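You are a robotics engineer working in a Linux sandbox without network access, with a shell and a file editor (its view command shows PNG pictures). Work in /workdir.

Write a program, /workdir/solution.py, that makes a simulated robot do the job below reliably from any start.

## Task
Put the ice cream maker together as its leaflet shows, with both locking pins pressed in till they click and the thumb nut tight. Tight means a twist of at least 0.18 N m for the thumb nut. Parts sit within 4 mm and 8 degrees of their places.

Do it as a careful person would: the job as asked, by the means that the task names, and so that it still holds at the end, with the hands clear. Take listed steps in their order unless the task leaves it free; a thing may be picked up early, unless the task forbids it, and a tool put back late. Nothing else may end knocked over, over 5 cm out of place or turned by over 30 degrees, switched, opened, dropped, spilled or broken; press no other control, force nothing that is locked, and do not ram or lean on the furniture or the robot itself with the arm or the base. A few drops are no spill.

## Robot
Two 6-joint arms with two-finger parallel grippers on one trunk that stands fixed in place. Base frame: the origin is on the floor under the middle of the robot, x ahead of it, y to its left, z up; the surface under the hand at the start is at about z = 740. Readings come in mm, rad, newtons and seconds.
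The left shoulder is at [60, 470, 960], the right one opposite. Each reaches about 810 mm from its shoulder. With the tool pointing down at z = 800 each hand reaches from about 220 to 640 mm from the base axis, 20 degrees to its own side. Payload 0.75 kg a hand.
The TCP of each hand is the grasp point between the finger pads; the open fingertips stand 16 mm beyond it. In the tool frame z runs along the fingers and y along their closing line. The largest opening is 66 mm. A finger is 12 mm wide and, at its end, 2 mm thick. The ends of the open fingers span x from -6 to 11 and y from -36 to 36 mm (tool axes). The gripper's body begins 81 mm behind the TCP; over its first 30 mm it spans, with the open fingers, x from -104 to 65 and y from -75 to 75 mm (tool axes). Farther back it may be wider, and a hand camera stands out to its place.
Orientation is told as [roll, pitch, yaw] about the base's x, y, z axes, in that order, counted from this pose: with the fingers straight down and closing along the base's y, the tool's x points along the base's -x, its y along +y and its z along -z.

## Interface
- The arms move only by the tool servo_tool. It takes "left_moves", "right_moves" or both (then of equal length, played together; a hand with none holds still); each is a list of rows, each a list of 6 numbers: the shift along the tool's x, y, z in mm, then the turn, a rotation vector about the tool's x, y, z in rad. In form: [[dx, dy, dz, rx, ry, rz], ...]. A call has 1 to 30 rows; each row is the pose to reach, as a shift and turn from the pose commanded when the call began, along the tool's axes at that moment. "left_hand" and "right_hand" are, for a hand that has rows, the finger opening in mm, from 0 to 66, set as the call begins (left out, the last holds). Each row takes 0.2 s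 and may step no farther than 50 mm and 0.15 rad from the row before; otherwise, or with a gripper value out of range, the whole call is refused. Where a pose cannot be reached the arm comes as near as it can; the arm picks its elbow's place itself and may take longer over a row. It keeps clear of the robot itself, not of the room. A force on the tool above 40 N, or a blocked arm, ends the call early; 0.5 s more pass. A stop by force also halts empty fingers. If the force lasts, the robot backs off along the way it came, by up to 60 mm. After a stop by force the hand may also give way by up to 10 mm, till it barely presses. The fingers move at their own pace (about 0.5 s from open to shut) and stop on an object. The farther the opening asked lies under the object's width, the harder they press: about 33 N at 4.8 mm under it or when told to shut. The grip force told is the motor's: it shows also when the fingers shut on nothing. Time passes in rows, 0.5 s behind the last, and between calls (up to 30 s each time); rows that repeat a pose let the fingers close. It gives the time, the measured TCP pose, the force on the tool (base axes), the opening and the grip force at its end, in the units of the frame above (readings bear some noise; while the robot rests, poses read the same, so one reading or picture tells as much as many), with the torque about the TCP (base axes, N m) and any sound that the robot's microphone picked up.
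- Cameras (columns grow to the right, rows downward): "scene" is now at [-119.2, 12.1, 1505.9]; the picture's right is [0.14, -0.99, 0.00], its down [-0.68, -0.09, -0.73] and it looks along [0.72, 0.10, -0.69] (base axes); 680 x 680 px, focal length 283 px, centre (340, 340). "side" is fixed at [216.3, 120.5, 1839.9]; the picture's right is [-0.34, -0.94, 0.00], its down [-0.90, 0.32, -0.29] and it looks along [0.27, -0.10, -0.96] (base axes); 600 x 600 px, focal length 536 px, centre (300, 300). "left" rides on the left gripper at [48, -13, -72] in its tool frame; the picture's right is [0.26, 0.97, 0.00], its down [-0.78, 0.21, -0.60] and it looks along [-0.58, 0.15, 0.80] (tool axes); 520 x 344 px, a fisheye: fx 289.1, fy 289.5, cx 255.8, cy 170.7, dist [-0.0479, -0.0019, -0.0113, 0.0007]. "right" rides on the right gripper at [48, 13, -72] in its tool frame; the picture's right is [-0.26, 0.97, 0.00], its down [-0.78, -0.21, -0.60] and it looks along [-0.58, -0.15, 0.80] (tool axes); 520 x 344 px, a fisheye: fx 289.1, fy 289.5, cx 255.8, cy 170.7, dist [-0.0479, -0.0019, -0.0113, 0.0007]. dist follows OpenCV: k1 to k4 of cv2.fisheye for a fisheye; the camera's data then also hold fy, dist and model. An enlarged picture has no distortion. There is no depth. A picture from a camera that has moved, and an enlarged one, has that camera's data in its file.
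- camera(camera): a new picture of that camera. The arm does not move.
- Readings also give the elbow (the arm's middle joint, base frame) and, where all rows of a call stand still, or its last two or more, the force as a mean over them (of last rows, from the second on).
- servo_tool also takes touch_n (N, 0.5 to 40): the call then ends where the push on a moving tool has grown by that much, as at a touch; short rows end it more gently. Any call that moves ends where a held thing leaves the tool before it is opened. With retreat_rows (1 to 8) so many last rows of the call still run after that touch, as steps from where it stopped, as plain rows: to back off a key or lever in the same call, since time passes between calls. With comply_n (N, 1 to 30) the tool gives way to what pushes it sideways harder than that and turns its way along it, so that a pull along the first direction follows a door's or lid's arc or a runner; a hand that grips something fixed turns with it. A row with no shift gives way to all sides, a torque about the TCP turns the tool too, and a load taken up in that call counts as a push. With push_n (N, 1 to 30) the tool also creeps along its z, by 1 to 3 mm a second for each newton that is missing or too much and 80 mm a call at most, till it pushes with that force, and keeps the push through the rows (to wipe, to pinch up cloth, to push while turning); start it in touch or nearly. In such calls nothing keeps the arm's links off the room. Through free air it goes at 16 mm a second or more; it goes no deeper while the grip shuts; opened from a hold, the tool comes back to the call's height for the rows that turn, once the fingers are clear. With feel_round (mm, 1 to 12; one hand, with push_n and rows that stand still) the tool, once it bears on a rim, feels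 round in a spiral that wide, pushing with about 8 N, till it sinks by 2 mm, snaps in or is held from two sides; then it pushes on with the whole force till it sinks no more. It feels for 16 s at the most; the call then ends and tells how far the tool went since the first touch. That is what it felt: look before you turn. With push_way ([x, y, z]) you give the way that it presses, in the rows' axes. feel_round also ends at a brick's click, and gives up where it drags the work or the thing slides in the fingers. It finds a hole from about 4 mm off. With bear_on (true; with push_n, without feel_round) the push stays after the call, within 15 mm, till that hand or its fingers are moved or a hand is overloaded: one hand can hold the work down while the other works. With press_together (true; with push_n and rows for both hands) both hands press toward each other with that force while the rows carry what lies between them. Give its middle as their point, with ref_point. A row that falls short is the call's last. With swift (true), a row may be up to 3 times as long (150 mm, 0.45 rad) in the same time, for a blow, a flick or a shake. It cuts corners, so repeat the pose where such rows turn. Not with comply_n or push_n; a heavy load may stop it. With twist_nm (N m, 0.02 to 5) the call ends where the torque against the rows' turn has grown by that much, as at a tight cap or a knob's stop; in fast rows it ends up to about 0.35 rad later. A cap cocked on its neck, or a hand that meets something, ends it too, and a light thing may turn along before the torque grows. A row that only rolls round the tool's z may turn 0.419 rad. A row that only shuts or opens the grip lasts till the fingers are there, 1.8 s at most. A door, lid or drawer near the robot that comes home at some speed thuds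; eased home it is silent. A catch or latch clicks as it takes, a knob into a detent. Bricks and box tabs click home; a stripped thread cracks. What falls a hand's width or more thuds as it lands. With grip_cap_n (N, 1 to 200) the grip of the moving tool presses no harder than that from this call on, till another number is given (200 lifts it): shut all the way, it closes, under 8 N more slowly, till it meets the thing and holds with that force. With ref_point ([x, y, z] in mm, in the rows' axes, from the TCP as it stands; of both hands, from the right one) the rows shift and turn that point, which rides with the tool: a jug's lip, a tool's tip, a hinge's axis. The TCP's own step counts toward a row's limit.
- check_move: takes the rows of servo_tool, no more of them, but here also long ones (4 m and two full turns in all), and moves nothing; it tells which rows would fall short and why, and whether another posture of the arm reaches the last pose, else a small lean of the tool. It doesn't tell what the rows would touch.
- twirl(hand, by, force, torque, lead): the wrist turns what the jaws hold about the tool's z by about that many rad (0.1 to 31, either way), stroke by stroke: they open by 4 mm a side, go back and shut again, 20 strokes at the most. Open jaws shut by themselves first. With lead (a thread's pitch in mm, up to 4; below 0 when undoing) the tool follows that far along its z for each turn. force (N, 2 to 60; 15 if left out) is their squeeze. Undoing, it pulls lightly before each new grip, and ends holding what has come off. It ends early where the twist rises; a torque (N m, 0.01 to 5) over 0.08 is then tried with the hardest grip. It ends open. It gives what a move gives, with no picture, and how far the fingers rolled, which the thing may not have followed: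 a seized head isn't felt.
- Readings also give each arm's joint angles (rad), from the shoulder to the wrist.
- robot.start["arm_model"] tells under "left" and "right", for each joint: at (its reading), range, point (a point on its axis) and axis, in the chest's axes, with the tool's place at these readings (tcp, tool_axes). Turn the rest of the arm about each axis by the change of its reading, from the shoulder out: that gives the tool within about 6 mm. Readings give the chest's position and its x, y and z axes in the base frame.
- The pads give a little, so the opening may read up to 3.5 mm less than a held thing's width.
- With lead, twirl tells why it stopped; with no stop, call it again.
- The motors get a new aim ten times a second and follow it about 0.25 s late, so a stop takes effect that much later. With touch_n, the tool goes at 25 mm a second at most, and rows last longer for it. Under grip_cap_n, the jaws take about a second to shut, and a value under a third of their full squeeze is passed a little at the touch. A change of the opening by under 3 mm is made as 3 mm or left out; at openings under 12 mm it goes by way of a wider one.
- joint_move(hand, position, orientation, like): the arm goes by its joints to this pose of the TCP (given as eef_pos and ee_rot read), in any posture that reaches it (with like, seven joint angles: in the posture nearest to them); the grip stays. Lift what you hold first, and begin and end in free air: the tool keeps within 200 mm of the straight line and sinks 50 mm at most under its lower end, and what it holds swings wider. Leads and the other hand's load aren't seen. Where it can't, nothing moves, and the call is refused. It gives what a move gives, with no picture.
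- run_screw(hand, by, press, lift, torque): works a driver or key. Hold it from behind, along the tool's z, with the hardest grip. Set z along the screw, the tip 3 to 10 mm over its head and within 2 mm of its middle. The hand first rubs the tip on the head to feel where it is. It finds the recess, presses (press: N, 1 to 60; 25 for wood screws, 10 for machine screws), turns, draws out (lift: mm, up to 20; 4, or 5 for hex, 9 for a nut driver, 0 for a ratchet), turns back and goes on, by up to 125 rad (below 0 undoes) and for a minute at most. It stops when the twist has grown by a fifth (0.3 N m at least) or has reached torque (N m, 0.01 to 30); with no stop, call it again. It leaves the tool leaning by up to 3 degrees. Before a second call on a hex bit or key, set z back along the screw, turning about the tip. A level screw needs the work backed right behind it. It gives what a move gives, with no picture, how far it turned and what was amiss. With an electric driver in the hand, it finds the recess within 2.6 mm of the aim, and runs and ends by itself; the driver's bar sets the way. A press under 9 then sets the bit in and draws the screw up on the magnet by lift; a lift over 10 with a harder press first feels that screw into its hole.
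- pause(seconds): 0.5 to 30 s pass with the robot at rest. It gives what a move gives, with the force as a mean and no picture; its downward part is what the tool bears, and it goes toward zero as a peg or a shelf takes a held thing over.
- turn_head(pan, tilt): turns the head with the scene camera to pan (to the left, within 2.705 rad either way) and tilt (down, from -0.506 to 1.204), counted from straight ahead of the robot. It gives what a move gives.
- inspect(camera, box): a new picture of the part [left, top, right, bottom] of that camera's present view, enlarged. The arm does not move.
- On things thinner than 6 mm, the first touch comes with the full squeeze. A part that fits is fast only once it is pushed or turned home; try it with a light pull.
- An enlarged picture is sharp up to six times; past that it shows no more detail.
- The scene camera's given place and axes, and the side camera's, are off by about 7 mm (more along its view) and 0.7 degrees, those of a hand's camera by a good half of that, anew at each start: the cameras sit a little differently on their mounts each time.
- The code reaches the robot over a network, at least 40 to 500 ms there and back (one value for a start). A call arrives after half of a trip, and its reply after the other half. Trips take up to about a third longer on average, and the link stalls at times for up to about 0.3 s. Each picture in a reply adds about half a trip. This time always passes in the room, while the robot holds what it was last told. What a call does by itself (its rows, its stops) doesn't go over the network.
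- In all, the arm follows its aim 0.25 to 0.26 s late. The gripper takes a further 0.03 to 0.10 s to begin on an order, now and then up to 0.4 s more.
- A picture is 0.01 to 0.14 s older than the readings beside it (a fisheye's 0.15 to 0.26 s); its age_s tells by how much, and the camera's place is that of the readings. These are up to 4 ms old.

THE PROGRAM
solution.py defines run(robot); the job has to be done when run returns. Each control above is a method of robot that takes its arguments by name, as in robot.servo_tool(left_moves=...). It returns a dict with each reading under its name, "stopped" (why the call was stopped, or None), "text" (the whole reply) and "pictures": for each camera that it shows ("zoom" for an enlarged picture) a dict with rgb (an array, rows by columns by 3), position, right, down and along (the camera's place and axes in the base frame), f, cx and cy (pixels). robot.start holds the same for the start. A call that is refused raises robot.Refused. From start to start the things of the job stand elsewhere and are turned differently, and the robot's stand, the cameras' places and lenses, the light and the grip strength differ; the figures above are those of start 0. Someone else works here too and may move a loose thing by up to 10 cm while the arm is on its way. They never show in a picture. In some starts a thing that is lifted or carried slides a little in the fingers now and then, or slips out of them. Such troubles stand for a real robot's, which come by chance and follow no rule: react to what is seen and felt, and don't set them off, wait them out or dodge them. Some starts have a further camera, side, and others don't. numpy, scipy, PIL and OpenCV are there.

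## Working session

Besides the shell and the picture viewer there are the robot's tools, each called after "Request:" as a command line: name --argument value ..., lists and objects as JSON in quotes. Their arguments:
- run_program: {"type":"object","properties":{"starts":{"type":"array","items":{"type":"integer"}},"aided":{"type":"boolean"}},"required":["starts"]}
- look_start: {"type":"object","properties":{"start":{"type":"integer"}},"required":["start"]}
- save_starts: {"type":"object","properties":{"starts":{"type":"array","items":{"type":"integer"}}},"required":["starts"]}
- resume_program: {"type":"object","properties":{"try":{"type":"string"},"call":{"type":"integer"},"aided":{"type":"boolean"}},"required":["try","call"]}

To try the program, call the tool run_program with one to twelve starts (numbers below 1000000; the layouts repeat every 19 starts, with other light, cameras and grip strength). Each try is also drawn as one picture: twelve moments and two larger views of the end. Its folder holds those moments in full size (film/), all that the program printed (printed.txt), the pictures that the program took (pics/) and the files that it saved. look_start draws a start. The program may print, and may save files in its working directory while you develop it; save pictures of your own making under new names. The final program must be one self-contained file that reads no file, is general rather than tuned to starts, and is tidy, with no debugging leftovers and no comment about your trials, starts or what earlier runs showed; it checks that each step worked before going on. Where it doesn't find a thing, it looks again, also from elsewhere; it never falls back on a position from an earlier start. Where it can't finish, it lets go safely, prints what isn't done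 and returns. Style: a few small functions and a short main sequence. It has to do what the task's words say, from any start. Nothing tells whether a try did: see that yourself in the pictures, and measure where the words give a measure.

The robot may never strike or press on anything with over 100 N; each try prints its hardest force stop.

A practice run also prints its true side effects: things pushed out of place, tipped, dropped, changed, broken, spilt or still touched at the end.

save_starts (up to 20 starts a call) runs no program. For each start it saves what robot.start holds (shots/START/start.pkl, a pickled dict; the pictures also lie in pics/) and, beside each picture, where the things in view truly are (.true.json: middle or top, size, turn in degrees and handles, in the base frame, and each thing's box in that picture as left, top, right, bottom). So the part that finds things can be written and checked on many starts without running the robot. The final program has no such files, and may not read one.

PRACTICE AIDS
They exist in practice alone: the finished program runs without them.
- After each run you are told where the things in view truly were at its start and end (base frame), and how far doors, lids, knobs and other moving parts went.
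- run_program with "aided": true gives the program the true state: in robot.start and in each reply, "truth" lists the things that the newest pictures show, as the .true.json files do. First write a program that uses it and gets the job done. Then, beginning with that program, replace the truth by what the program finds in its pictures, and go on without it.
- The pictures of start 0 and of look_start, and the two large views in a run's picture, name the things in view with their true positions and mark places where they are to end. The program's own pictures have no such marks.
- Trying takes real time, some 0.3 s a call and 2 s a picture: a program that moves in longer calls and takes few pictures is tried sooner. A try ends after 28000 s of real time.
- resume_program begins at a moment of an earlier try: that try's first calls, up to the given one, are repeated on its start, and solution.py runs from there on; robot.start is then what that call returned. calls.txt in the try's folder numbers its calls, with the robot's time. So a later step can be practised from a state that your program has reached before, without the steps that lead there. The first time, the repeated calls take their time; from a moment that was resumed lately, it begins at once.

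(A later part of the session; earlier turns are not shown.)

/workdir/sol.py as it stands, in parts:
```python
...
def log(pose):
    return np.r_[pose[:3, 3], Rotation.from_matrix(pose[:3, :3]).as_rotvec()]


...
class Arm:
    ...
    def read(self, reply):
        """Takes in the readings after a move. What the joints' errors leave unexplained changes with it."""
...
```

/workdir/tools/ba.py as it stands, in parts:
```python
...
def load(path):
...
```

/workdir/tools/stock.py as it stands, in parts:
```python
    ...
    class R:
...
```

View /tmp/a.png

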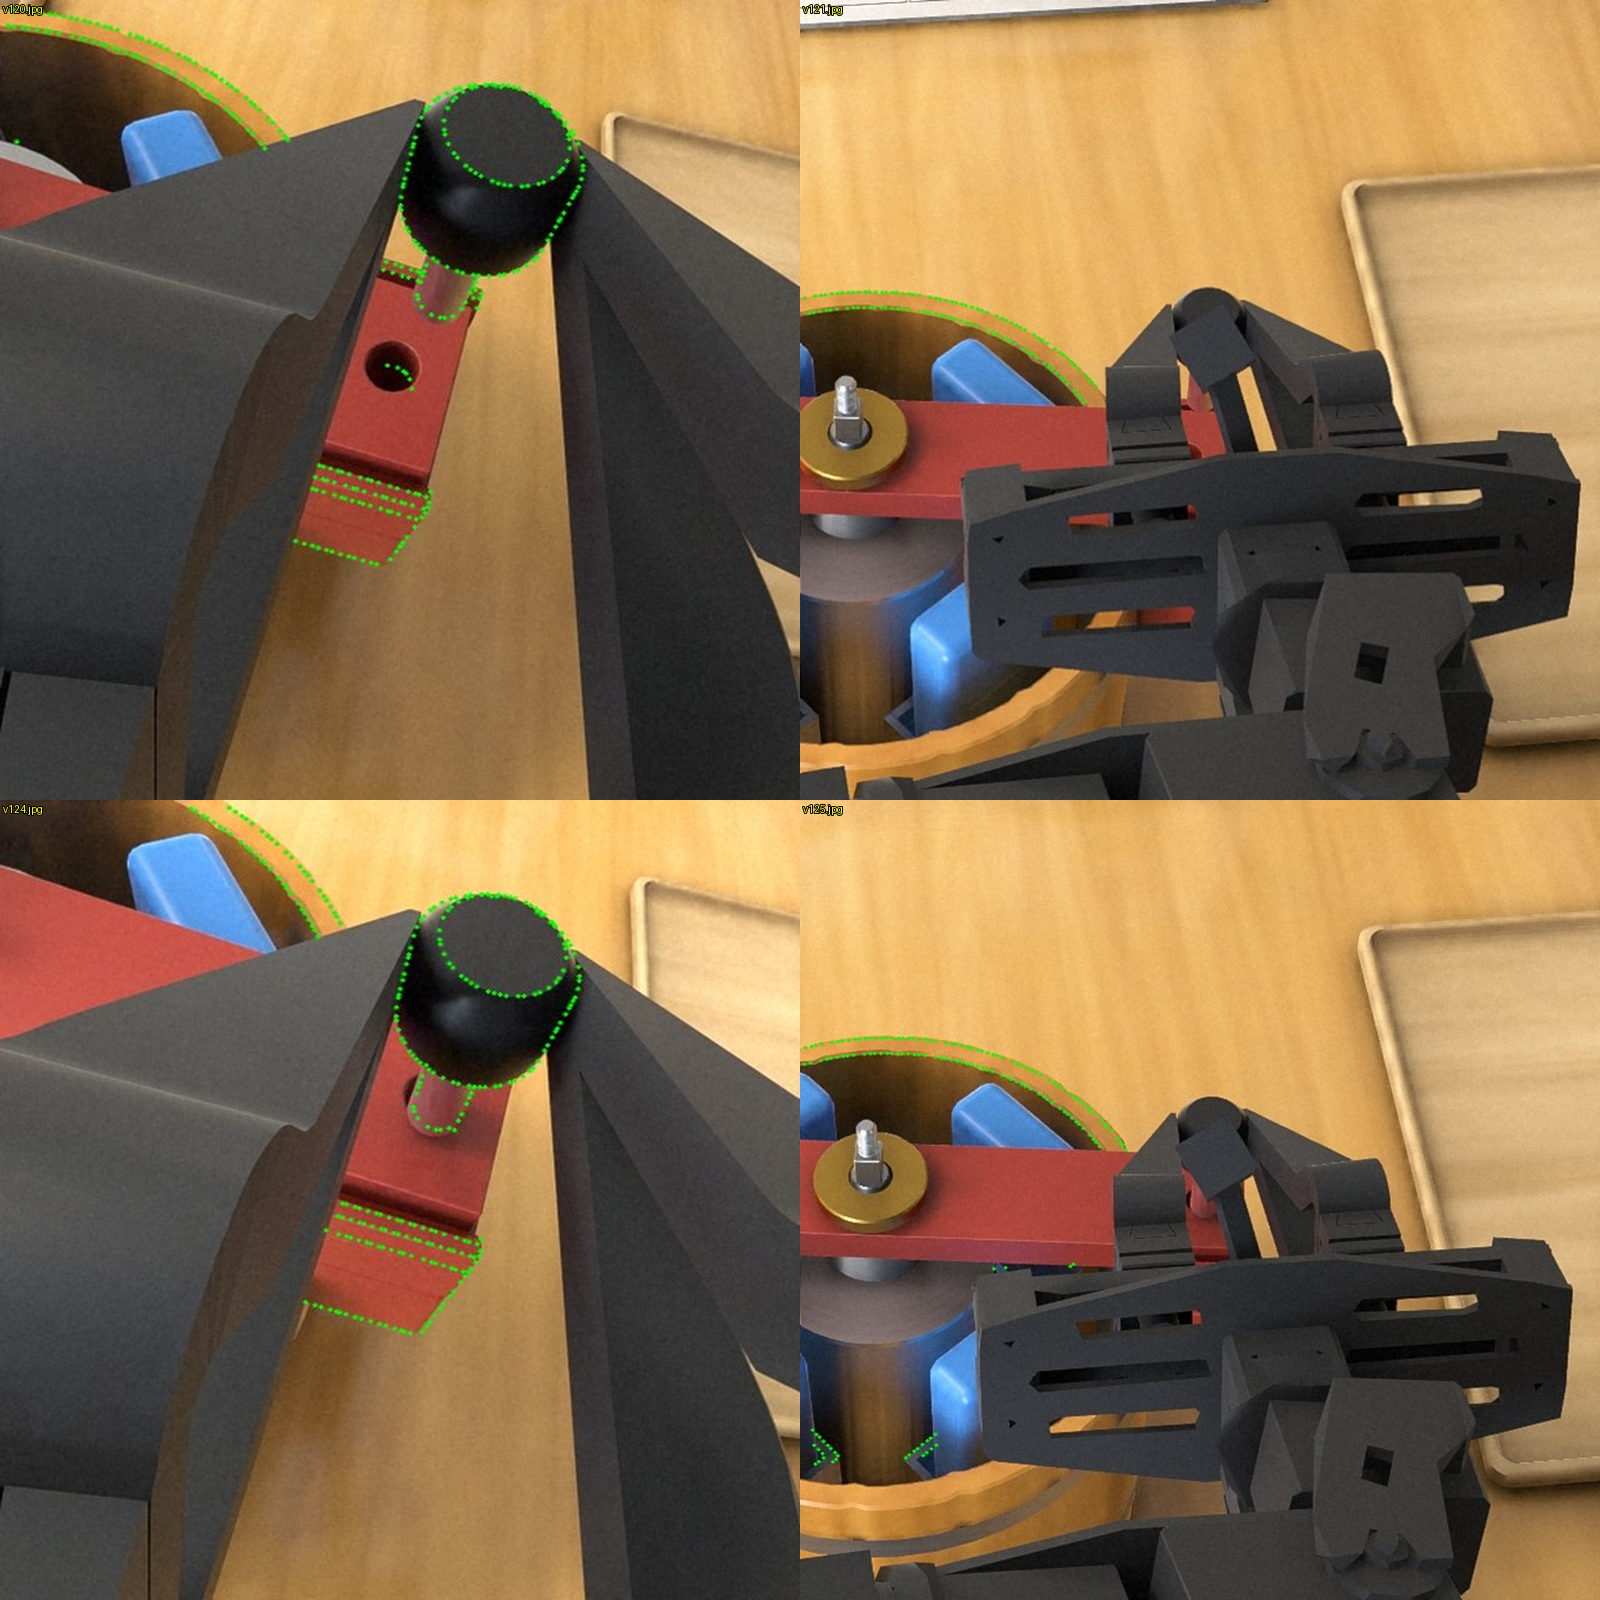

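```bash
cd /workdir && for s in runs/031*; do echo $s; grep -h "SINK locking\|Trouble\|SEATED lock\|heard" $s/log.txt | awk '{ if ($4=="SINK") {gsub(/[\[\]]/," ");printf "%s%s/%s ", substr($7,2,2), substr($8,1,1), $11} else if ($4=="SEATED") printf "\n  SEATED %s %s %s %s\n  ",$7,$8,$9,$10; else if ($4=="TEXT") printf "CLICK\n  "; else printf "\n  %s\n  ", $0}' | grep -v '^ *$' | cut -c1-420; echo; done
```

```text
runs/031_start133
-44/-2.2 22T/21.8 10F/15.2 10F/15.4 10F/15.5 10F/15.4 10F/15.5 10F/15.6 10F/18.1 10F/15.3 10F/16.2 10F/15.2 10F/13.2 10F/15.5 
  [480 1072 2213] Trouble: the locking pin does not go in
  -44/1.5 22T/22.4 10F/15.1 10F/12.9 10F/15.4 10F/15.5 10F/15.8 10F/12. 10F/15.5 10F/11.7 10F/11.4 10F/15.6 10F/15.5 10F/15.5 
  [648 1409 3124] Trouble: the locking pin does not go in
  -44/-1.5 22T/18.2 10F/15.5 10F/15.8 10F/15. 10F/15.8 10F/15.8 10F/16. 10F/16.2 10F/17.4 10F/16.3 10F/16.1 10F/11.1 10F/15. 
  [810 1741 3993] Trouble: the locking pin does not go in
  -44/-0.2 22F/26.7 22F/27.6 22T/21.2 10T/10.3 -44/-1.3 
  SEATED [ 1.1 0.2 7.6
  CLICK
  -44/2.2 22T/20.4 10F/11.5 10T/10.5 -44/0.2 
  SEATED [ 1.5 -2.1 6.3
  CLICK
  [1039 2272 5032] Trouble: the thumb nut is not where it was

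runs/031_start134
22T/22.2 10F/14.8 10F/14.7 10F/10.9 10F/14.6 10F/14.5 10F/11.5 10F/14.4 10F/11.4 10F/10.8 10F/15.3 10F/11.1 10F/13. 
  [460 1021 2261] Trouble: the locking pin does not go in
  -44/2.3 22F/26.8 22F/26.5 22T/19.6 10F/11.8 10F/14.6 10T/10.4 -44/-0.5 
  SEATED [ 1. 0.4 10.4
  CLICK
  [580 1289 2911] Trouble: the locking pin is not where it was
  [582 1295 2917] Trouble: the left arm stopped: stopped in row 9 (left hand): the force on the tool passed its limit at 40 N (the readings are from after the stop); the commanded pose is now the measured one
  [584 1299 2920] Trouble: the left arm stopped: stopped in row 4 (left hand): the force on the tool passed its limit at 40 N (the readings are from after the stop); the commanded pose is now the measured one
  [600 1349 2994] Trouble: the locking pin is not where it was
  [615 1396 3060] Trouble: the locking pin is not where it was
  -44/-1.2 22T/20.7 10T/9.5 -44/-0.9 
  SEATED [ 2. -1.2 5.3
  CLICK
  [739 1687 3616] Trouble: the thumb nut is not where it was

runs/031_start136
  [34 115 299] Trouble: the tub is not where it was
  22T/19.5 10F/12.6 10F/14.3 10F/11.9 10F/13.1 10F/11.8 10T/10.5 -44/0.7 
  SEATED [-0.7 -0.3 9.4 0.5
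  CLICK
  -44/-1.1 22F/25.1 22F/25. 22F/25.4 22F/25.8 22F/25.3 22T/22.1 10T/8.7 -44/-0.1 
  SEATED [-1.5 -0.6 7.4 0.1
  CLICK

runs/031_start137
-44/0.1 -44/0.2 -44/0.5 22T/20.4 10T/10.6 -44/-0.4 
  SEATED [-1.7 0.7 6.8 -0.1
  CLICK
  [401 821 1535] Trouble: the locking pin is not where it was
  22T/21.6 10T/10.1 -44/-1.7 
  SEATED [ 0.1 -2.1 8.2
  CLICK
  [515 1042 1986] Trouble: the left arm stopped: stopped in row 6 (left hand): the held thing left the tool; the commanded pose is now the measured one

runs/031_start141
  [338 683 1342] Trouble: the locking pin is not where it was
  22T/20.1 10F/11.1 10F/11.5 10T/10.5 -44/-1.5 
  SEATED [ 2.2 -1. 5.6
  CLICK
  22F/26.6 22F/26.5 22F/26.5 22F/29.9 22F/35.7 22F/26.8 22F/26.8 22F/26.7 22F/26.6 22F/26.9 22F/26.7 22F/28.9 
  [556 1054 2384] Trouble: the locking pin does not go in
  -44/-3.1 22F/26.5 22F/26.7 22F/27. 22F/27.2 22F/26.8 22F/26.4 22F/27. 22F/26.7 22F/27.5 22F/26.6 22F/26.2 22F/26.4 
  [691 1270 3049] Trouble: the locking pin does not go in
  -44/-3.4 22F/25.8 22F/26. 22F/25.9 22F/26.1 22F/26.1 22F/26.3 22F/26.4 22F/26.2 22F/26.2 22F/26.5 22F/26.3 22F/26.4 
  [836 1504 3710] Trouble: the locking pin does not go in
  -44/-1.9 22F/27.5 22F/27.6 22F/27.4 22F/27.8 22F/27.5 22F/27.7 22F/27.4 22T/21.3 10F/15.5 10F/15.1 10F/15.4 10F/15.5 10F/14.9 10F/15. 10F/15.3 10F/15.2 10F/15.7 10F/15.9 10F/11.8 10F/13.4 
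  [1062 1848 4877] Trouble: the locking pin does not go in
  -44/-2.7 22F/26. 22F/26.1 22F/24.2 22F/32.3 22F/26.2 22T/18.1 10F/14. 10F/13.8 10F/13.6 10F/11.9 10F/13.3 10F/13.7 10F/13.3 10F/13.3 10T/10.4 -44/1.5 
  SEATED [ 1.7 0.9 10.1
  CLICK

runs/031_start144
-44/2.7 22T/21.8 10T/10.2 -44/-0.6 
  SEATED [-0. 2.4 10.2 0.2
  CLICK
  [387 795 1523] Trouble: the locking pin is not where it was
  22T/19.2 10F/15. 10F/13.5 10F/14.5 10F/14.8 10F/15.9 10F/14.4 10F/14.6 10F/15.7 10F/17.4 10F/14.1 10F/13.9 10T/9.6 -44/-0.2 
  SEATED [ 2.1 0.3 8.6
  CLICK
  [603 1133 2510] Trouble: the thumb nut is not where it was
  [696 1280 2897] Trouble: the thumb nut is not where it should be

runs/031_start146
22T/20.2 10F/11.2 10F/11.3 10F/11.5 10F/11. 10F/11.6 10F/15.8 10F/15.6 10F/11.6 10F/13.5 10F/13.4 10F/13.3 10F/13.5 
  [489 1061 2200] Trouble: the locking pin does not go in
  -44/-1.2 22T/21.4 10F/12. 10T/10.1 -44/0.1 
  SEATED [-2.1 -0.3 9.1 -0.5
  CLICK
  -44/2.1 22T/18.2 10F/13.5 10F/14.2 10F/14.1 10T/9.3 -44/0.8 
  SEATED [-1.2 -1.9 8.6 -5.1
  CLICK

runs/031_start147
22T/19.6 10F/11.1 10T/9.7 -44/0.8 
  SEATED [ 0.2 2.6 12.
  CLICK
  22T/21.3 10T/8.9 -44/-0.5 
  SEATED [ 0.5 -1.2 9.5
  CLICK
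  [500 1125 2239] Trouble: the tub is not where it was
  [582 1300 2570] Trouble: the left hand does not get to its place
  [624 1394 2759] Trouble: the left hand does not get to its place
  [663 1484 2901] Trouble: the left hand does not get to its place
  [702 1572 3032] Trouble: the left hand does not get to its place
  [738 1654 3154] Trouble: the left arm stopped: stopped in row 4 (left hand): the arm was blocked (hand on something outside); the commanded pose is now the measured one

runs/031_start148
-44/-0.1 -44/-0.5 
  [352 766 1395] Trouble: the locking pin is not well in the hand
  -44/-1.3 22T/22.6 10F/12.3 10F/13.4 10F/13.2 10T/8.9 -44/-0.2 
  SEATED [-1.3 -0.4 6.1 0.1
  CLICK
  [470 1035 1983] Trouble: the locking pin is not where it was
  -44/-0.2 -44/-0.6 -44/-0.1 22T/18.4 10F/15.4 10F/10.9 10F/10.9 10F/11.3 10F/13.6 10F/11.9 10F/11.2 10F/14.2 10F/11.9 10F/14.6 10F/13.4 10F/13. 
  [661 1350 2870] Trouble: the locking pin does not go in
  -44/0.5 22T/21.9 10T/10. -44/-1. 
  SEATED [-1.7 -1.2 10.5 0.9
  CLICK

runs/031_start149
22F/28.1 22T/21. 10F/12.5 10F/13. 10F/13. 10F/16.4 10F/11.9 10F/15.5 10F/12.2 10F/13.4 10F/16.2 10F/11.3 10F/12.4 10F/12.5 
  [469 877 2087] Trouble: the locking pin does not go in
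  -44/3. 22F/24.7 22F/24.7 22F/24.5 22F/24.5 22F/24.7 22T/21.3 10F/12.5 10F/12.8 10T/8.7 -44/1.8 
  SEATED [-0.6 1.1 8.6 0.7
  CLICK
  -44/-1.2 22T/19.1 10F/13.5 10F/17.6 10T/9.9 -44/-0.7 
  SEATED [-0.3 0.1 9.3 -0.1
  CLICK

runs/031_start150
  [56 161 408] Trouble: the tub is not where it was
  22T/22.1 10F/13.8 10T/10.7 -44/-1.9 
  SEATED [-1. 0.2 10.6 -0.
  CLICK
  -44/1.3 22T/20.6 10T/9.8 -44/0.2 
  SEATED [ 2. 0.4 9.1
  CLICK

runs/031_start151
22T/21.3 10F/14. 10T/10.4 -44/0.8 
  SEATED [-2.1 1.5 6.3 1.5
  CLICK
  22T/21.8 10T/10.5 -44/1. 
  SEATED [-0.5 0.4 10.4 0.3
  CLICK
```

```bash
cd /workdir && python3 - <<'E'
import pickle,glob,re,numpy as np
for d in sorted(glob.glob('runs/031*')):
    st,rec=pickle.load(open(d+'/rec.pkl','rb'))
    L=open(d+'/log.txt').read().split('\n')
    n=[int(l[1:].split()[0]) for l in L if 'SEATED cross' in l][-1]
    n2=[int(l[1:].split()[0]) for l in L if 'LOOK locking' in l]
    out=[]
    for i in (n-1,n2[0]-1,n2[-1]-1):
        T={t['name']:t for t in rec[i][2].get('truth',[])}
        a=np.radians(T['ice cream tub']['yaw']);R=np.array([[np.cos(a),np.sin(a)],[-np.sin(a),np.cos(a)]])
        c=np.array(T['ice cream tub']['centre'][:2])
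        out.append([ (R@(np.array(T[k]['centre'][:2])-c)).round(1).tolist()+[(T[k]['yaw']-T['ice cream tub']['yaw']+90)%180-90] for k in('cross bar','cream can') if k in T])
    print(d,c,T['ice cream tub']['yaw'],out)
E
```

```text
runs/031_start133 [311.  20.] -3.0 [[[1.0, -1.0, 0.0], [0.0, -1.0, -86.0]], [[1.0, -1.0, 0.0], [0.0, -1.0, -86.0]], [[0.9, 1.1, 0.0], [1.0, 0.1, -87.0]]]
runs/031_start134 [310.  -4.] -167.0 [[[0.0, 0.0, 0.0], [-0.2, -1.0, -75.0]], [[0.0, 0.0, 0.0], [-0.2, -1.0, -75.0]], [[1.0, -0.2, 0.0], [-0.2, -1.0, -75.0]]]
runs/031_start136 [319.  16.] 13.0 [[[-1.0, 0.2, 0.0], [-1.0, 0.2, 24.0]], [[-1.0, 0.2, 0.0], [-1.0, 0.2, 24.0]], [[-1.2, -0.7, 0.0], [-1.0, 0.2, 23.0]]]
runs/031_start137 [320.   9.] -171.0 [[[0.0, 0.0, 0.0], [0.0, 0.0, 54.0]], [[0.0, 0.0, 0.0], [0.0, 0.0, 54.0]], [[-0.2, -1.0, 0.0], [0.0, 0.0, 54.0]]]
runs/031_start141 [317. -10.] -101.0 [[[2.0, 0.3, 0.0], [0.0, 0.0, 42.0]], [[2.0, 0.3, 0.0], [0.0, 0.0, 42.0]], [[0.2, -1.0, 0.0], [0.0, 0.0, 42.0]]]
runs/031_start144 [337.  15.] -79.0 [[[2.1, 0.6, 0.0], [-1.0, 0.2, 23.0]], [[2.1, 0.6, 0.0], [-1.0, 0.2, 23.0]], [[-1.0, 0.2, 0.0], [-1.0, 0.2, 23.0]]]
runs/031_start146 [312.  10.] 172.0 [[[-0.1, 1.0, 0.0], [0.0, 0.0, -67.0]], [[-0.1, 1.0, 0.0], [0.0, 0.0, -67.0]], [[1.0, 0.1, 0.0], [1.1, -0.9, -67.0]]]
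runs/031_start147 [334.  13.] -60.0 [[[0.9, -0.5, 0.0], [-1.4, -0.4, -3.0]], [[0.9, -0.5, 0.0], [-1.4, -0.4, -3.0]], [[-0.5, -0.9, 0.0], [-1.4, -0.4, -3.0]]]
runs/031_start148 [325.   7.] -77.0 [[[3.1, 0.3, 0.0], [0.0, 0.0, 17.0]], [[3.1, 0.3, 0.0], [0.0, 0.0, 17.0]], [[1.0, -0.2, 0.0], [-0.2, -1.0, 17.0]]]
runs/031_start149 [316.   9.] 162.0 [[[-1.3, 0.6, 0.0], [0.3, -1.0, -79.0]], [[-1.3, 0.6, 0.0], [0.3, -1.0, -79.0]], [[1.0, 0.3, -1.0], [1.3, -0.6, -79.0]]]
runs/031_start150 [308.  -7.] 14.0 [[[0.0, 0.0, 0.0], [-1.0, 0.2, -24.0]], [[0.0, 0.0, 0.0], [-1.0, 0.2, -24.0]], [[-1.0, 0.2, 0.0], [-1.0, 0.2, -24.0]]]
runs/031_start151 [310.   7.] -9.0 [[[1.0, 0.2, 0.0], [0.8, 1.1, -23.0]], [[1.0, 0.2, 0.0], [0.8, 1.1, -23.0]], [[1.1, -0.8, 0.0], [1.0, 0.2, -23.0]]]
```

```bash
cd /workdir && awk -F'[][ ]' '$2>=440 && $2<=585' runs/031_start147/log.txt | grep -v "pic \|  move" | cut -c1-250 | head -70
```

```text
[447 982 1894] TEXT servo_tool ["right joints allow a turn about the tool's z of: [2.967, -3.142]", 'heard: snap']
[448 985 1900] CHECKPOINT 12_448 call 448
[448 985 1900] plan right crank [ 385. -327.  747.] cost 2.69 w 19.40 35.40 pitch 0 q [ 0.4  0.4  2.1 -0.   0.6 -2.5] [1.  0.8 0.8 0.  1.6 2.1] 0.1s
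[450 991 1911] SIGHT crank tilt 0 TRUE ([348.0, -320.0, 775.0], 171.0, 0) est-true [ 9.5 -2.3  1.1]
[452 995 1918] SIGHT crank tilt 1 TRUE ([348.0, -320.0, 775.0], 171.0, 0) est-true [ 9.8 -2.3  1.3]
[455 1002 1928] grip right 0 19.20 32.60 [-0.1, -1.5, 1.8]
[460 1018 1969] LOOK crank [-2.3 -1.6 44.  -1.   0.4 -1. ] base [  2.1  -0.8  18.1  -1.1   0.6 179.2] hand [-10.7  -0.  -18.6  -0.1   0.4  -0.3] TRUE ([344.0, -12.0, 979.0], -62.0, 0) est-true [11.3 -2.3  0.8]
[463 1023 1982] LOOK crank [ 1.7 -0.6 13.9 -1.1 -0.  -0. ] base [  2.1  -0.8  18.1  -1.1   0.6 179.2] hand [-10.8  -0.  -18.6  -0.2   0.9  -0.4] TRUE ([347.0, -14.0, 949.0], -60.0, 1) est-true [11.4 -2.4  0.8]
[466 1031 2001] AIM crank (25.6, 1.2) [ 0.8  0.6 24.6 -0.2 -0.1 -0.2]
[468 1034 2007] SINK crank (17.6,) True [ 1.2 -0.2 17.3 -0.4 -0.2 -0.2]
[473 1042 2026] AIM crank (14, 0.5) [-0.8  1.1 15.2  0.3  0.2  0. ]
[477 1049 2038] SINK crank (6,) True [ 0.4  0.1  1.9  0.1  0.  -0. ]
[479 1052 2046] SINK crank (-4, 4) False [-0.6  0.9  0.7  0.3  0.2 -0. ]
[483 1056 2055] LOOK crank [-1.2  0.3  0.2 -1.2  5.3  1.2] base [  1.5  -0.8  18.   -1.2   0.7 177.8] hand  TRUE ([349.0, -14.0, 932.0], -61.0, 7) est-true [10.4 -2.3  1.1]
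[483 1056 2055] SEATED crank [-1.2  0.3  0.2 -1.2  5.3  1.2]
[483 1056 2055] CHECKPOINT 13_483 call 483
[483 1056 2072] plan left thumb nut [296. 119. 744.] cost 70.85 w 26.40 33.40 pitch 48 q [-0.9  0.5  2.1 -1.   0.3  2.1] [-0.7  0.5  1.5 -0.9  1.1  1.7] 17.0s
[483 1056 2085] plan left thumb nut [296. 119. 744.] cost 71.67 w 26.40 40.40 pitch 40 q [-1.   0.5  2.1 -0.3  0.3  1.3] [-0.4  0.7  1.8 -0.6  1.2  2.5] 12.1s
[488 1103 2142] SIGHT thumb nut tilt 28 TRUE ([281.0, 119.0, 751.0], 149.0, 26) est-true [11.7 -3.   1.1]
[490 1106 2158] SIGHT thumb nut tilt 27 TRUE ([281.0, 119.0, 751.0], 149.0, 26) est-true [11.6 -2.6  1.5]
[496 1118 2195] grip left 0 26.40 33.00 [1.1, 0.1, 2.6]
[500 1125 2239] Trouble: the tub is not where it was
[500 1125 2239] TROUBLE in look the tub is not where it was
[500 1125 2239] CHECKPOINT trouble_500 call 500
[501 1130 2246] grip left 0 26.40 33.30 [-0.1, 0.1, -2.2]
[502 1131 2249] plan left thumb nut [344.   6. 992.] cost 5.34 w 26.40 36.40 pitch 48 q [-0.8  0.4  1.3 -0.8  1.2  1.5] [-0.2  0.6  2.2 -1.3  0.9  2.6] 0.0s
[502 1131 2249] PUT ASIDE thumb nut
[513 1152 2291] SINK thumb nut (-4, 4) False [-2.  -1.4  1.3 -0.2  0.9  0.1]
[520 1167 2315] detect tub 1 0.36 [377. -46. 820.] tilt 0 2.3s
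[522 1167 2322] CHECKPOINT 13_522 call 522
[522 1167 2323] plan left thumb nut [356. 237. 746.] cost 1.86 w 26.40 40.40 pitch 24 q [-0.5  0.6  1.8 -0.4  1.   2.4] [-1.   0.6  1.1 -0.   1.   0.1] 0.8s
[525 1181 2333] SIGHT thumb nut tilt 1 TRUE ([347.0, 239.0, 754.0], 178.0, 0) est-true [13.  -2.2  1. ]
[527 1184 2338] SIGHT thumb nut tilt 1 TRUE ([347.0, 239.0, 754.0], 178.0, 0) est-true [13.  -2.1  0.7]
[530 1191 2345] grip left 0 25.40 32.70 [4.9, -1.1, -0.2]
[534 1199 2364] LOOK thumb nut [ 1.2  2.  59.2 -3.3  1.8 -2.8] base [   1.6   -1.6   18.5    1.    -0.6 -179.5] hand [ -5.4   0.2 -19.2 -17.1  24.  -73.9] TRUE ([369.0, -48.0, 987.0], -97.0, 1) est-true [ 9.9 -2.   0.3]
[537 1204 2377] LOOK thumb nut [-0.6 -0.5  7.9 -0.6 -0.2  1. ] base [  2.2  -2.   18.5  -0.9   0.5 179.6] hand [ -5.4   0.1 -19.2 -17.1  23.8 -73.9] TRUE ([368.0, -43.0, 936.0], -94.0, 2) est-true [10.4 -1.9  0.2]
[542 1214 2391] AIM thumb nut (14, 0.5) [ 1.3 -0.3 13.5 -0.   0.1 -0.2]
[546 1221 2412] SINK thumb nut (6.5,) True [ 0.7  0.   5.   0.3 -0.1  0.1]
[548 1224 2423] SINK thumb nut (-4, 4) False [ 0.9  1.4  4.8  0.7 -0.2  0.1]
[552 1228 2434] LOOK thumb nut [ 0.6  1.6  4.1  0.3 -0.3 -0. ] base [  2.2  -2.   18.5  -0.9   0.6 179.6] hand  TRUE ([369.0, -45.0, 932.0], -95.0, 0) est-true [10.  -2.2  0.4]
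[552 1228 2434] SEATED thumb nut [ 0.6  1.6  4.1  0.3 -0.3 -0. ]
[552 1228 2434] plan right crank [378. -44. 908.] cost 0.65 w 22.40 38.40 pitch 80 q [ 0.4  0.8  1.5  1.5  1.6 -2.2] [ 0.4  0.8  1.5  1.5  1.6 -2.2] 0.1s
[557 1248 2464] SIGHT crank tilt 6 TRUE ([384.0, -73.0, 932.0], -64.0, 7) est-true [8.4 1.6 2.7]
[559 1252 2468] SIGHT crank tilt 6 TRUE ([384.0, -73.0, 932.0], -64.0, 7) est-true [8.8 1.4 3.2]
[563 1260 2480] grip right 24.40 24.20 0.10 [3.2, 2.3, -1.3]
[567 1268 2496] LOOK thumb nut [  2.6  -0.1   3.5   0.1  -0.5 -74.9] base [  2.7  -2.   19.   -0.8   0.6 178.7] hand  TRUE ([369.0, -45.0, 932.0], -95.0, 0) est-true [ 9.7 -2.1  0.4]
[568 1272 2501]   roll -2.20 0.05 -2.20 35.30 [358.2 -11.9 979.7]
[569 1274 2504]   roll -1.80 0.07 -1.80 35.30 [356.8 -10.6 957.7]
[570 1276 2506]   roll -1.40 -0.04 -1.40 35.30 [356.9  -9.9 957.2]
[571 1277 2508]   roll -1.00 0.01 -1.00 35.30 [356.8 -10.8 962.7]
[572 1280 2512]   roll -2.60 -0.04 -2.60 35.30 [357.4 -10.6 964. ]
[576 1288 2525]   roll -2.60 0.00 -2.60 35.30 [361.6 -17.8 939.8]
[582 1300 2570] Trouble: the left hand does not get to its place
[582 1300 2570] CHECKPOINT trouble_582 call 582
```

View /workdir/runs/031_start147/film.png

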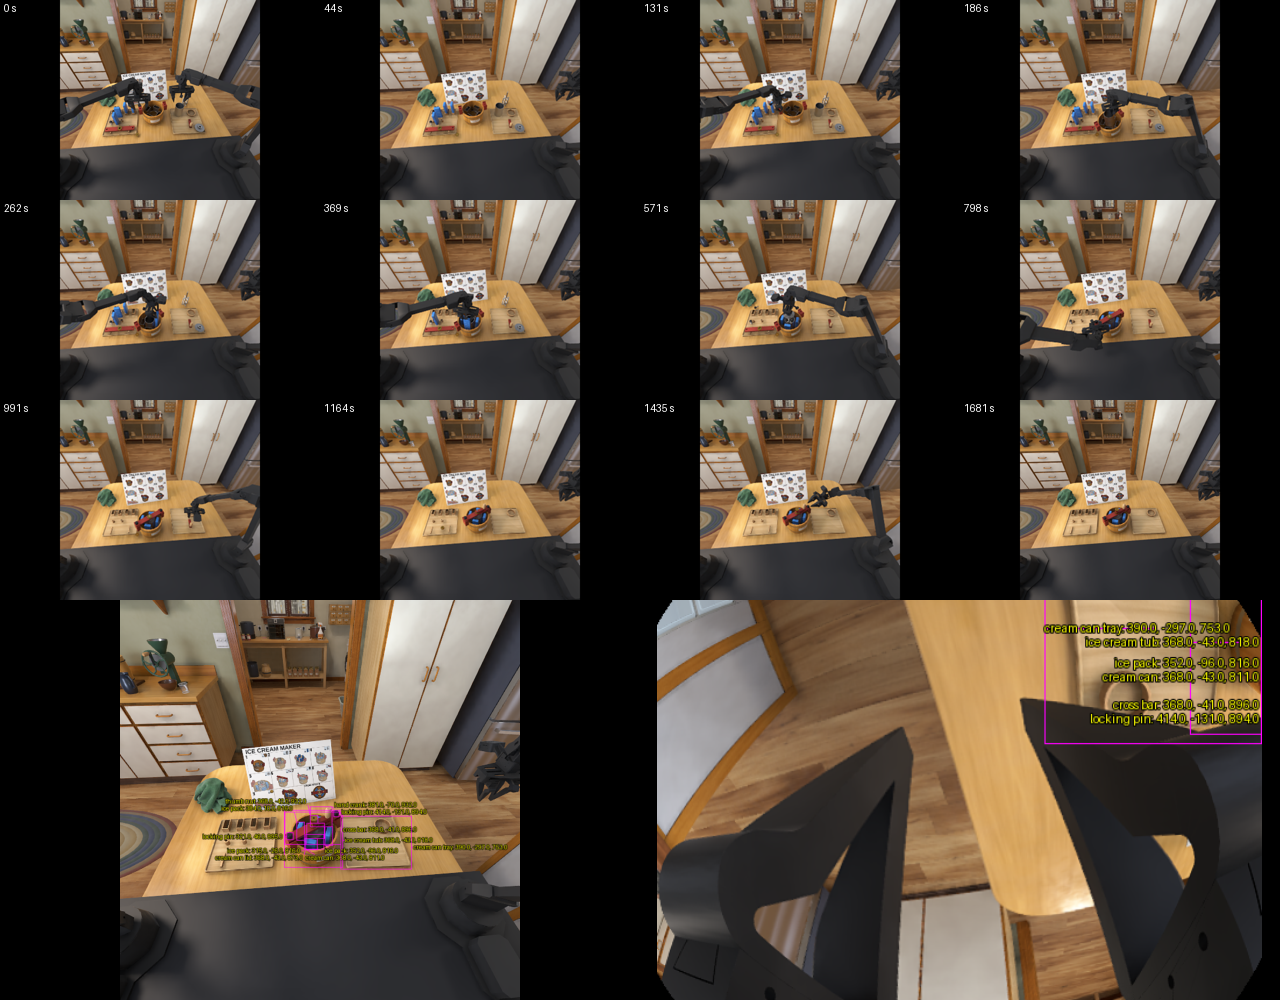

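```bash
cd /workdir && awk -F'[][ ]' '$2>=555 && $2<=640' runs/031_start134/log.txt | grep -v "  move" | cut -c1-230 | head -70
```

```text
[557 1234 2791]   pic 145 left f616 tub 0.67 [ 0.3 -0.1  0.8  0.1 -0.  -0.1]
[557 1234 2791]   pic 145 left f616 locking pin 0.78 [ 1.1  0.8 -0.3 -0.6 -1.9 -0.2]
[557 1234 2792]   pic 146 scene f1789 tub 0.74 [-0.1  0.   0.  -0.  -0.  -0. ]
[557 1234 2792]   pic 146 scene f1789 locking pin 0.84 [-1.1  0.2  0.7  0.   0.2  0.1]
[557 1234 2792] LOOK locking pin [ 1.   0.4 10.4 -0.1 -2.1 -0.2] base [ 312.1   -1.5  739.5    0.4    0.1 -166.3] hand  TRUE ([408.0, 19.0, 903.0], 107.0, 2) est-true [0.8 2.4 1.7]
[557 1234 2792] SEATED locking pin [ 1.   0.4 10.4 -0.1 -2.1 -0.2]
[557 1234 2792] plan left locking pin [409.  21. 884.] cost 3.26 w 0 0 pitch 15 q [-0.9  0.6  1.1 -0.   1.2 -0.1] [-0.9  0.6  1.1  0.   1.2 -0.1] 0.0s
[557 1234 2792] plan right locking pin [409.  21. 884.] cost 4.31 w 0 0 pitch 15 q [ 1.   0.8  0.6  0.   1.4 -0.1] [ 0.9  0.8  0.8  0.   1.3 -0.1] 0.1s
[560 1244 2809]   pic 147 left f652 tub 0.47 [ 0.  0. -0.  0. -0. -0.]
[560 1244 2809]   pic 147 left f652 locking pin 0.68 [-0.3  1.  -0.6  1.2 -0.3  0.1]
[560 1244 2810]   pic 148 scene f1789 tub 0.73 [ 0.5 -0.   0.  -0.  -0.  -0. ]
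[560 1244 2810]   pic 148 scene f1789 locking pin 0.83 [-0.1  0.2  0.1  0.   0.1 -0. ]
[560 1244 2810] LOOK locking pin [ 1.   1.1 10.4  0.9 -2.2  0.1] base [ 312.    -1.5  739.5    0.4    0.1 -166.3] hand  TRUE ([408.0, 19.0, 903.0], 107.0, 2) est-true [1.2 2.3 1.6]
[576 1275 2887] TEXT servo_tool ["left joints allow a turn about the tool's z of: [3.142, -2.967]", 'heard: snap']
[577 1278 2894] CHECKPOINT 10_577 call 577
[577 1278 2897] plan left locking pin [527. 328. 766.] cost 5.05 w 20.40 30.40 pitch 50 q [ 0.1  1.1  1.  -0.7  1.6 -1.7] [-1.6  0.5  1.5  1.   1.2 -1.9] 2.3s
[580 1289 2910]   pic 149 left f756 tray 0.79 [ 0.4 -1.5  1.4 -0.2 -0.1 -0.1]
[580 1289 2911]   pic 149 left f756 locking pin 0.32 [-0. -0.  0.  0. -0.  0.]
[580 1289 2911] Trouble: the locking pin is not where it was
[580 1289 2911] CHECKPOINT trouble_580 call 580
[582 1295 2917] TEXT servo_tool ["left joints allow a turn about the tool's z of: [4.887, -1.222]", 'stops so far: 1, the hardest at 40 N', 'stopped in row 9 (left hand): the force on the tool passed its limit at 40 N (the reading
[582 1295 2917] Trouble: the left arm stopped: stopped in row 9 (left hand): the force on the tool passed its limit at 40 N (the readings are from after the stop); the commanded pose is now the measured one
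[584 1299 2920] TEXT servo_tool ["left joints allow a turn about the tool's z of: [4.887, -1.222]", 'stops so far: 2, the hardest at 40 N', 'stopped in row 4 (left hand): the force on the tool passed its limit at 40 N (the reading
[584 1299 2920] Trouble: the left arm stopped: stopped in row 4 (left hand): the force on the tool passed its limit at 40 N (the readings are from after the stop); the commanded pose is now the measured one
[590 1312 2936]   pic 150 scene f1046 tub 0.92 [-0.1  0.   0.  -0.  -0.   0. ]
[591 1312 2937]   pic 151 scene f1267 tray 0.84 [ 0.3 -0.1  0.  -0.  -0.   0.1]
[592 1312 2939]   pic 152 scene f1152 tray 0.93 [ 0. -0. -0.  0.  0. -0.]
[592 1312 2939] CHECKPOINT 10_592 call 592
[595 1321 2948]   pic 154 left f339 tray 0.97 [-0.8  0.2  0.5  0.   0.1  0.1]
[597 1328 2957]   pic 155 left f339 tray 0.94 [ 0.3 -0.2  0.6  0.  -0.  -0.1]
[597 1328 2964] detect locking pin 3 0.96 [523. 349. 765.] tilt 94 6.6s
[597 1328 2964]   pic 153 scene f1714 locking pin 0.53 [ 0.3  1.5 -0.2  3.  -6.6 -0.2]
[597 1328 2964]   pic 154 left f339 locking pin 0.61 [ 2.  -0.9  1.  -0.5 -1.   0.1]
[597 1328 2964]   pic 155 left f339 locking pin 0.65 [ 0.1 -0.1  0.1 -0.1 -0.5  0. ]
[597 1328 2969] plan left locking pin [524. 329. 761.] cost 3.11 w 20.40 30.40 pitch 60 q [-0.   0.7  1.6 -0.6  0.9  1.9] [-1.6  0.5  1.7  1.3  1.1  1.1] 4.8s
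[600 1349 2993]   pic 156 left f730 tray 0.87 [ 0.5  0.4  1.  -0.2  0.1 -0.2]
[600 1349 2994]   pic 156 left f730 locking pin 0.29 [-0. -0.  0. -0.  0.  0.]
[600 1349 2994] Trouble: the locking pin is not where it was
[600 1349 2994] CHECKPOINT trouble_600 call 600
[606 1363 3009]   pic 157 scene f1046 tub 0.92 [-0.  0.  0. -0.  0.  0.]
[607 1363 3011]   pic 158 scene f1267 tray 0.83 [-0.3 -0.2  0.  -0.  -0.   0.1]
[608 1363 3013]   pic 159 scene f1152 tray 0.93 [ 0. -0. -0. -0.  0. -0.]
[608 1363 3013] CHECKPOINT 10_608 call 608
[611 1372 3022]   pic 161 left f339 tray 0.97 [-0.8 -0.2  0.4 -0.   0.1  0.1]
[613 1379 3031]   pic 162 left f339 tray 0.94 [ 0.1 -0.1  0.4  0.  -0.  -0. ]
[613 1379 3039] detect locking pin 3 0.73 [523. 349. 765.] tilt 91 7.7s
[613 1379 3039]   pic 160 scene f1714 locking pin 0.42 [ 0. -0.  0.  0.  0. -0.]
[613 1379 3039]   pic 161 left f339 locking pin 0.64 [-1.9 -0.7 -0.4 -2.3  0.7  0.1]
[613 1379 3039]   pic 162 left f339 locking pin 0.62 [ 0.6 -0.1 -0.1 -0.9 -0.4  0. ]
[613 1379 3042] plan left locking pin [526. 328. 767.] cost 4.58 w 20.40 30.40 pitch 60 q [ 0.   1.   1.1 -0.6  1.5  1.5] [-1.6  0.5  1.7  1.3  1.1  1.1] 3.5s
[615 1396 3060]   pic 163 left f958 tray 0.86 [-0.3 -1.2  0.7 -0.3 -0.  -0. ]
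[615 1396 3060]   pic 163 left f958 locking pin 0.34 [-0. -0.  0.  0.  0.  0.]
[615 1396 3060] Trouble: the locking pin is not where it was
[615 1396 3060] CHECKPOINT trouble_615 call 615
[621 1410 3080]   pic 164 scene f1046 tub 0.92 [-0.  0.  0. -0.  0.  0.]
[622 1410 3082]   pic 165 scene f1267 tray 0.83 [ 0.2  0.4  0.  -0.  -0.   0. ]
[623 1410 3084]   pic 166 scene f1152 tray 0.93 [ 0. -0. -0. -0.  0. -0.]
[623 1410 3084] CHECKPOINT 10_623 call 623
[626 1418 3092]   pic 168 left f339 tray 0.97 [-0.4  0.1  0.3  0.   0.   0.1]
[628 1425 3101]   pic 169 left f339 tray 0.92 [ 0.   0.1  0.4  0.   0.  -0. ]
[628 1425 3104] detect locking pin 3 1.32 [530. 374. 761.] tilt 81 2.8s
[628 1425 3104]   pic 167 scene f1714 locking pin 0.89 [ 1.6 -1.6  0.8  3.4  8.   0.8]
[628 1425 3104]   pic 168 left f339 locking pin 0.78 [ 2.1  0.3 -1.8  0.   0.1 -0. ]
[628 1425 3104]   pic 169 left f339 locking pin 0.81 [ 0.1  0.1  0.1 -0.  -0.2 -0. ]
[628 1425 3109] plan left locking pin [543. 391. 757.] cost 14.30 w 20.40 25.40 pitch 70 q [-0.3  0.6  1.9  0.6  0.5  1.4] [-1.6  0.6  1.7  1.4  1.2 -2.2] 4.6s
[628 1425 3112] plan left locking pin [543. 391. 757.] cost 11.32 w 20.40 30.40 pitch 90 q [-0.2  0.8  1.3  0.1  1.2 -1.2] [-0.5  0.4  2.1 -0.1  0.7  1.1] 3.3s
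[630 1440 3128]   pic 170 left f760 tray 0.85 [ 0.1 -0.4  0.7  0.1  0.4  0.2]
[630 1440 3128]   pic 170 left f760 locking pin 0.83 [-0.2  0.1 -0.1 -0.1  0.4 -0. ]
[630 1440 3128] SIGHT locking pin tilt 90 TRUE ([534.0, 370.0, 756.0], -39.0, 90) est-true [-3.6  4.9  1.3]
[632 1444 3133]   pic 171 left f993 tray 0.84 [ 0.2  0.2 -0.1  0.   0.1  0.1]
```

```bash
cd /workdir && f(){ echo "== $1 $2"; awk -F'[][ ]' -v n=$2 -v k=$3 '$2>=n-k && $2<=n+30' runs/031_start$1/log.txt | grep "SIGHT\|detect\|Trouble\|plan\|PUT\|pic.* \(thumb\|lock\)" | cut -c1-200 | awk '/Trouble/{t=1} {print} t&&/SIGHT/{exit}' | tail -n 14; }; f 137 401 10; f 141 338 10; f 144 387 10; f 148 470 10
```

```text
== 137 401
[399 812 1519] plan left locking pin [481. 353. 757.] cost 14.56 w 20.40 30.40 pitch 70 q [-0.5  0.8  1.4  0.5  1.2  0.1] [-1.6  0.5  2.   1.6  1.  -2.3] 3.4s
[399 812 1521] plan left locking pin [481. 353. 757.] cost 2.49 w 8 18 pitch 80 q [-0.4  0.7  1.6  0.3  0.9  0.3] [-0.5  0.7  1.6  0.3  1.   1.9] 2.3s
[401 821 1535]   pic 108 left f957 locking pin 0.03 [ 0.  0.  0. -0. -0.  0.]
[401 821 1535] Trouble: the locking pin is not where it was
[414 846 1575] detect locking pin 3 2.10 [471. 326. 754.] tilt 73 1.1s
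[414 846 1575]   pic 112 scene f1541 locking pin 0.86 [ 0.2 -0.8 -0.8  2.3  0.6 -0.8]
[414 846 1575]   pic 113 left f339 locking pin 0.82 [-0.6  1.   0.5  0.2 -0.1  0. ]
[414 846 1575]   pic 114 left f339 locking pin 0.84 [ 0.  -0.   0.2  0.1 -0.   0. ]
[414 846 1583] plan left locking pin [469. 347. 749.] cost 3.15 w 20.40 30.40 pitch 60 q [-0.5  0.7  1.6  0.3  1.  -2.3] [-0.9  0.4  2.  -1.6  0.8 -1. ] 7.8s
[416 859 1600]   pic 115 left f824 locking pin 0.66 [-0.8 -0.6 -0.2  0.1  1.2  0.2]
[416 859 1600] SIGHT locking pin tilt 75 TRUE ([480.0, 320.0, 755.0], -162.0, 76) est-true [-9.6  6.4 -1.3]
== 141 338
[357 722 1394]   pic 99 left f339 locking pin 0.80 [-0.1  2.1 -0.6  0.6  7.   1.4]
[357 722 1394]   pic 101 left f339 locking pin 0.81 [-0.9 -1.2 -0.2 -0.5  0.5 -0.3]
[357 722 1394]   pic 102 left f339 locking pin 0.70 [ 0.2  0.1  0.1  0.4 -0.3  0.2]
[357 722 1394]   pic 103 scene f1146 locking pin 0.78 [-0.6 -0.4 -0.1 -0.1  0.8  0.1]
[357 722 1399] detect locking pin 5 3.16 [380. 296. 756.] tilt 74 5.2s
[357 722 1399]   pic 99 left f339 locking pin 0.88 [-1.4  0.  -1.   2.4 -3.1 -1. ]
[357 722 1399]   pic 100 left f339 locking pin 0.86 [ 1.1  0.5  0.5 -0.3  0.1  0.2]
[357 722 1400]   pic 101 left f339 locking pin 0.80 [-0.7 -0.1 -0.5  0.1 -1.   0.1]
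[357 722 1400]   pic 102 left f339 locking pin 0.81 [-0.   0.2  0.2  0.1  0.5 -0.2]
[357 722 1400]   pic 103 scene f1146 locking pin 0.82 [ 0.2 -0.1  0.1 -0.4  0.8  0.1]
[357 722 1416] plan left locking pin [601. 220. 744.] cost 4.58 w 20.40 30.40 pitch 70 q [-0.5  1.1  0.8  0.2  1.2 -2.3] [-0.5  0.6  1.8 -1.3  1.3 -0.8] 10.4s
[357 722 1435] plan left locking pin [394. 312. 750.] cost 3.67 w 20.40 30.40 pitch 60 q [-0.7  0.4  2.1  0.5  0.7 -1.9] [-0.6  0.6  1.6 -1.1  1.4 -1. ] 19.7s
[359 753 1474]   pic 104 left f859 locking pin 0.74 [ 0.5 -0.3  0.6 -1.   0.4 -0.1]
[359 753 1474] SIGHT locking pin tilt 76 TRUE ([383.0, 298.0, 755.0], -54.0, 76) est-true [-3.  -1.4  0.1]
== 144 387
[384 780 1499] plan left locking pin [591. 423. 760.] cost 36.13 w 20.40 30.40 pitch 90 q [-0.3  1.1  0.7  0.4  1.4  0.5] [-1.4  1.1  0.9  1.6  1.5 -2. ] 2.6s
[384 780 1501] plan left locking pin [591. 423. 760.] cost 3.43 w 8 18 pitch 100 q [-0.1  1.   1.   0.1  1.3 -2.5] [-0.3  0.6  1.8 -0.1  0.9  0.2] 2.1s
[387 795 1523]   pic 107 left f687 locking pin 0.14 [ 0. -0. -0.  0.  0. -0.]
[387 795 1523] Trouble: the locking pin is not where it was
[400 822 1562] detect locking pin 3 1.96 [623. 473. 748.] tilt 79 1.1s
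[400 822 1563]   pic 111 scene f1535 locking pin 0.83 [ 1.1 -0.2  0.2 -0.7 -5.  -0.5]
[400 822 1563]   pic 112 left f339 locking pin 0.89 [-0.2  0.2 -0.2  0.1  0.3  0.1]
[400 822 1563]   pic 113 left f339 locking pin 0.91 [-0.1  0.4 -0.   0.  -0.2  0.1]
[400 822 1566] plan left locking pin [608. 460. 742.] cost 3.74 w 20.40 30.40 pitch 70 q [ 0.1  1.1  0.8 -0.1  1.3 -0.6] [-1.4  0.9  1.1  1.3  1.2 -1.9] 3.0s
[402 830 1577]   pic 114 left f736 locking pin 0.77 [-0.5  0.8 -1.2 -0.1  0.8  0.1]
[402 830 1577] SIGHT locking pin tilt 75 TRUE ([624.0, 477.0, 749.0], 120.0, 76) est-true [-2.2 -3.7 -1.1]
== 148 470
[467 1017 1962] plan left locking pin [553. 429. 769.] cost 15.89 w 20.40 30.40 pitch 70 q [-0.4  0.8  1.5  0.9  1.   0.5] [-1.4  0.8  1.3  1.5  1.  -2. ] 3.9s
[467 1017 1964] plan left locking pin [553. 429. 769.] cost 3.44 w 8 18 pitch 100 q [-0.2  0.6  1.6  0.2  0.7 -1.9] [-0.4  0.6  1.7 -0.1  1.  -0.8] 1.6s
[470 1035 1983]   pic 124 left f692 locking pin 0.48 [-0.  0. -0. -0. -0. -0.]
[470 1035 1983] Trouble: the locking pin is not where it was
[483 1061 2022] detect locking pin 3 1.33 [566. 397. 759.] tilt 77 4.2s
[483 1061 2022]   pic 128 scene f1552 locking pin 0.84 [ 1.   1.6  0.4 -3.6  1.4 -1.7]
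[483 1061 2022]   pic 129 left f339 locking pin 0.81 [ 1.4 -0.1 -2.4  0.8  0.7  0.5]
[483 1061 2022]   pic 130 left f339 locking pin 0.72 [ 0.   0.1 -0.2 -0.   0.2  0. ]
[483 1061 2025] plan left locking pin [588. 396. 752.] cost 12.51 w 20.40 30.40 pitch 60 q [-0.2  0.6  1.7  0.3  0.4 -0.4] [-1.4  0.7  1.3  1.2  0.9  1.4] 2.4s
[483 1061 2025] plan left locking pin [588. 396. 750.] cost 1.55 w 15.50 21.90 pitch 90 q [-0.1  0.9  1.1 -0.   1.4 -1.7] [-0.8  0.5  2.   0.6  0.9 -2.3] 0.0s
```

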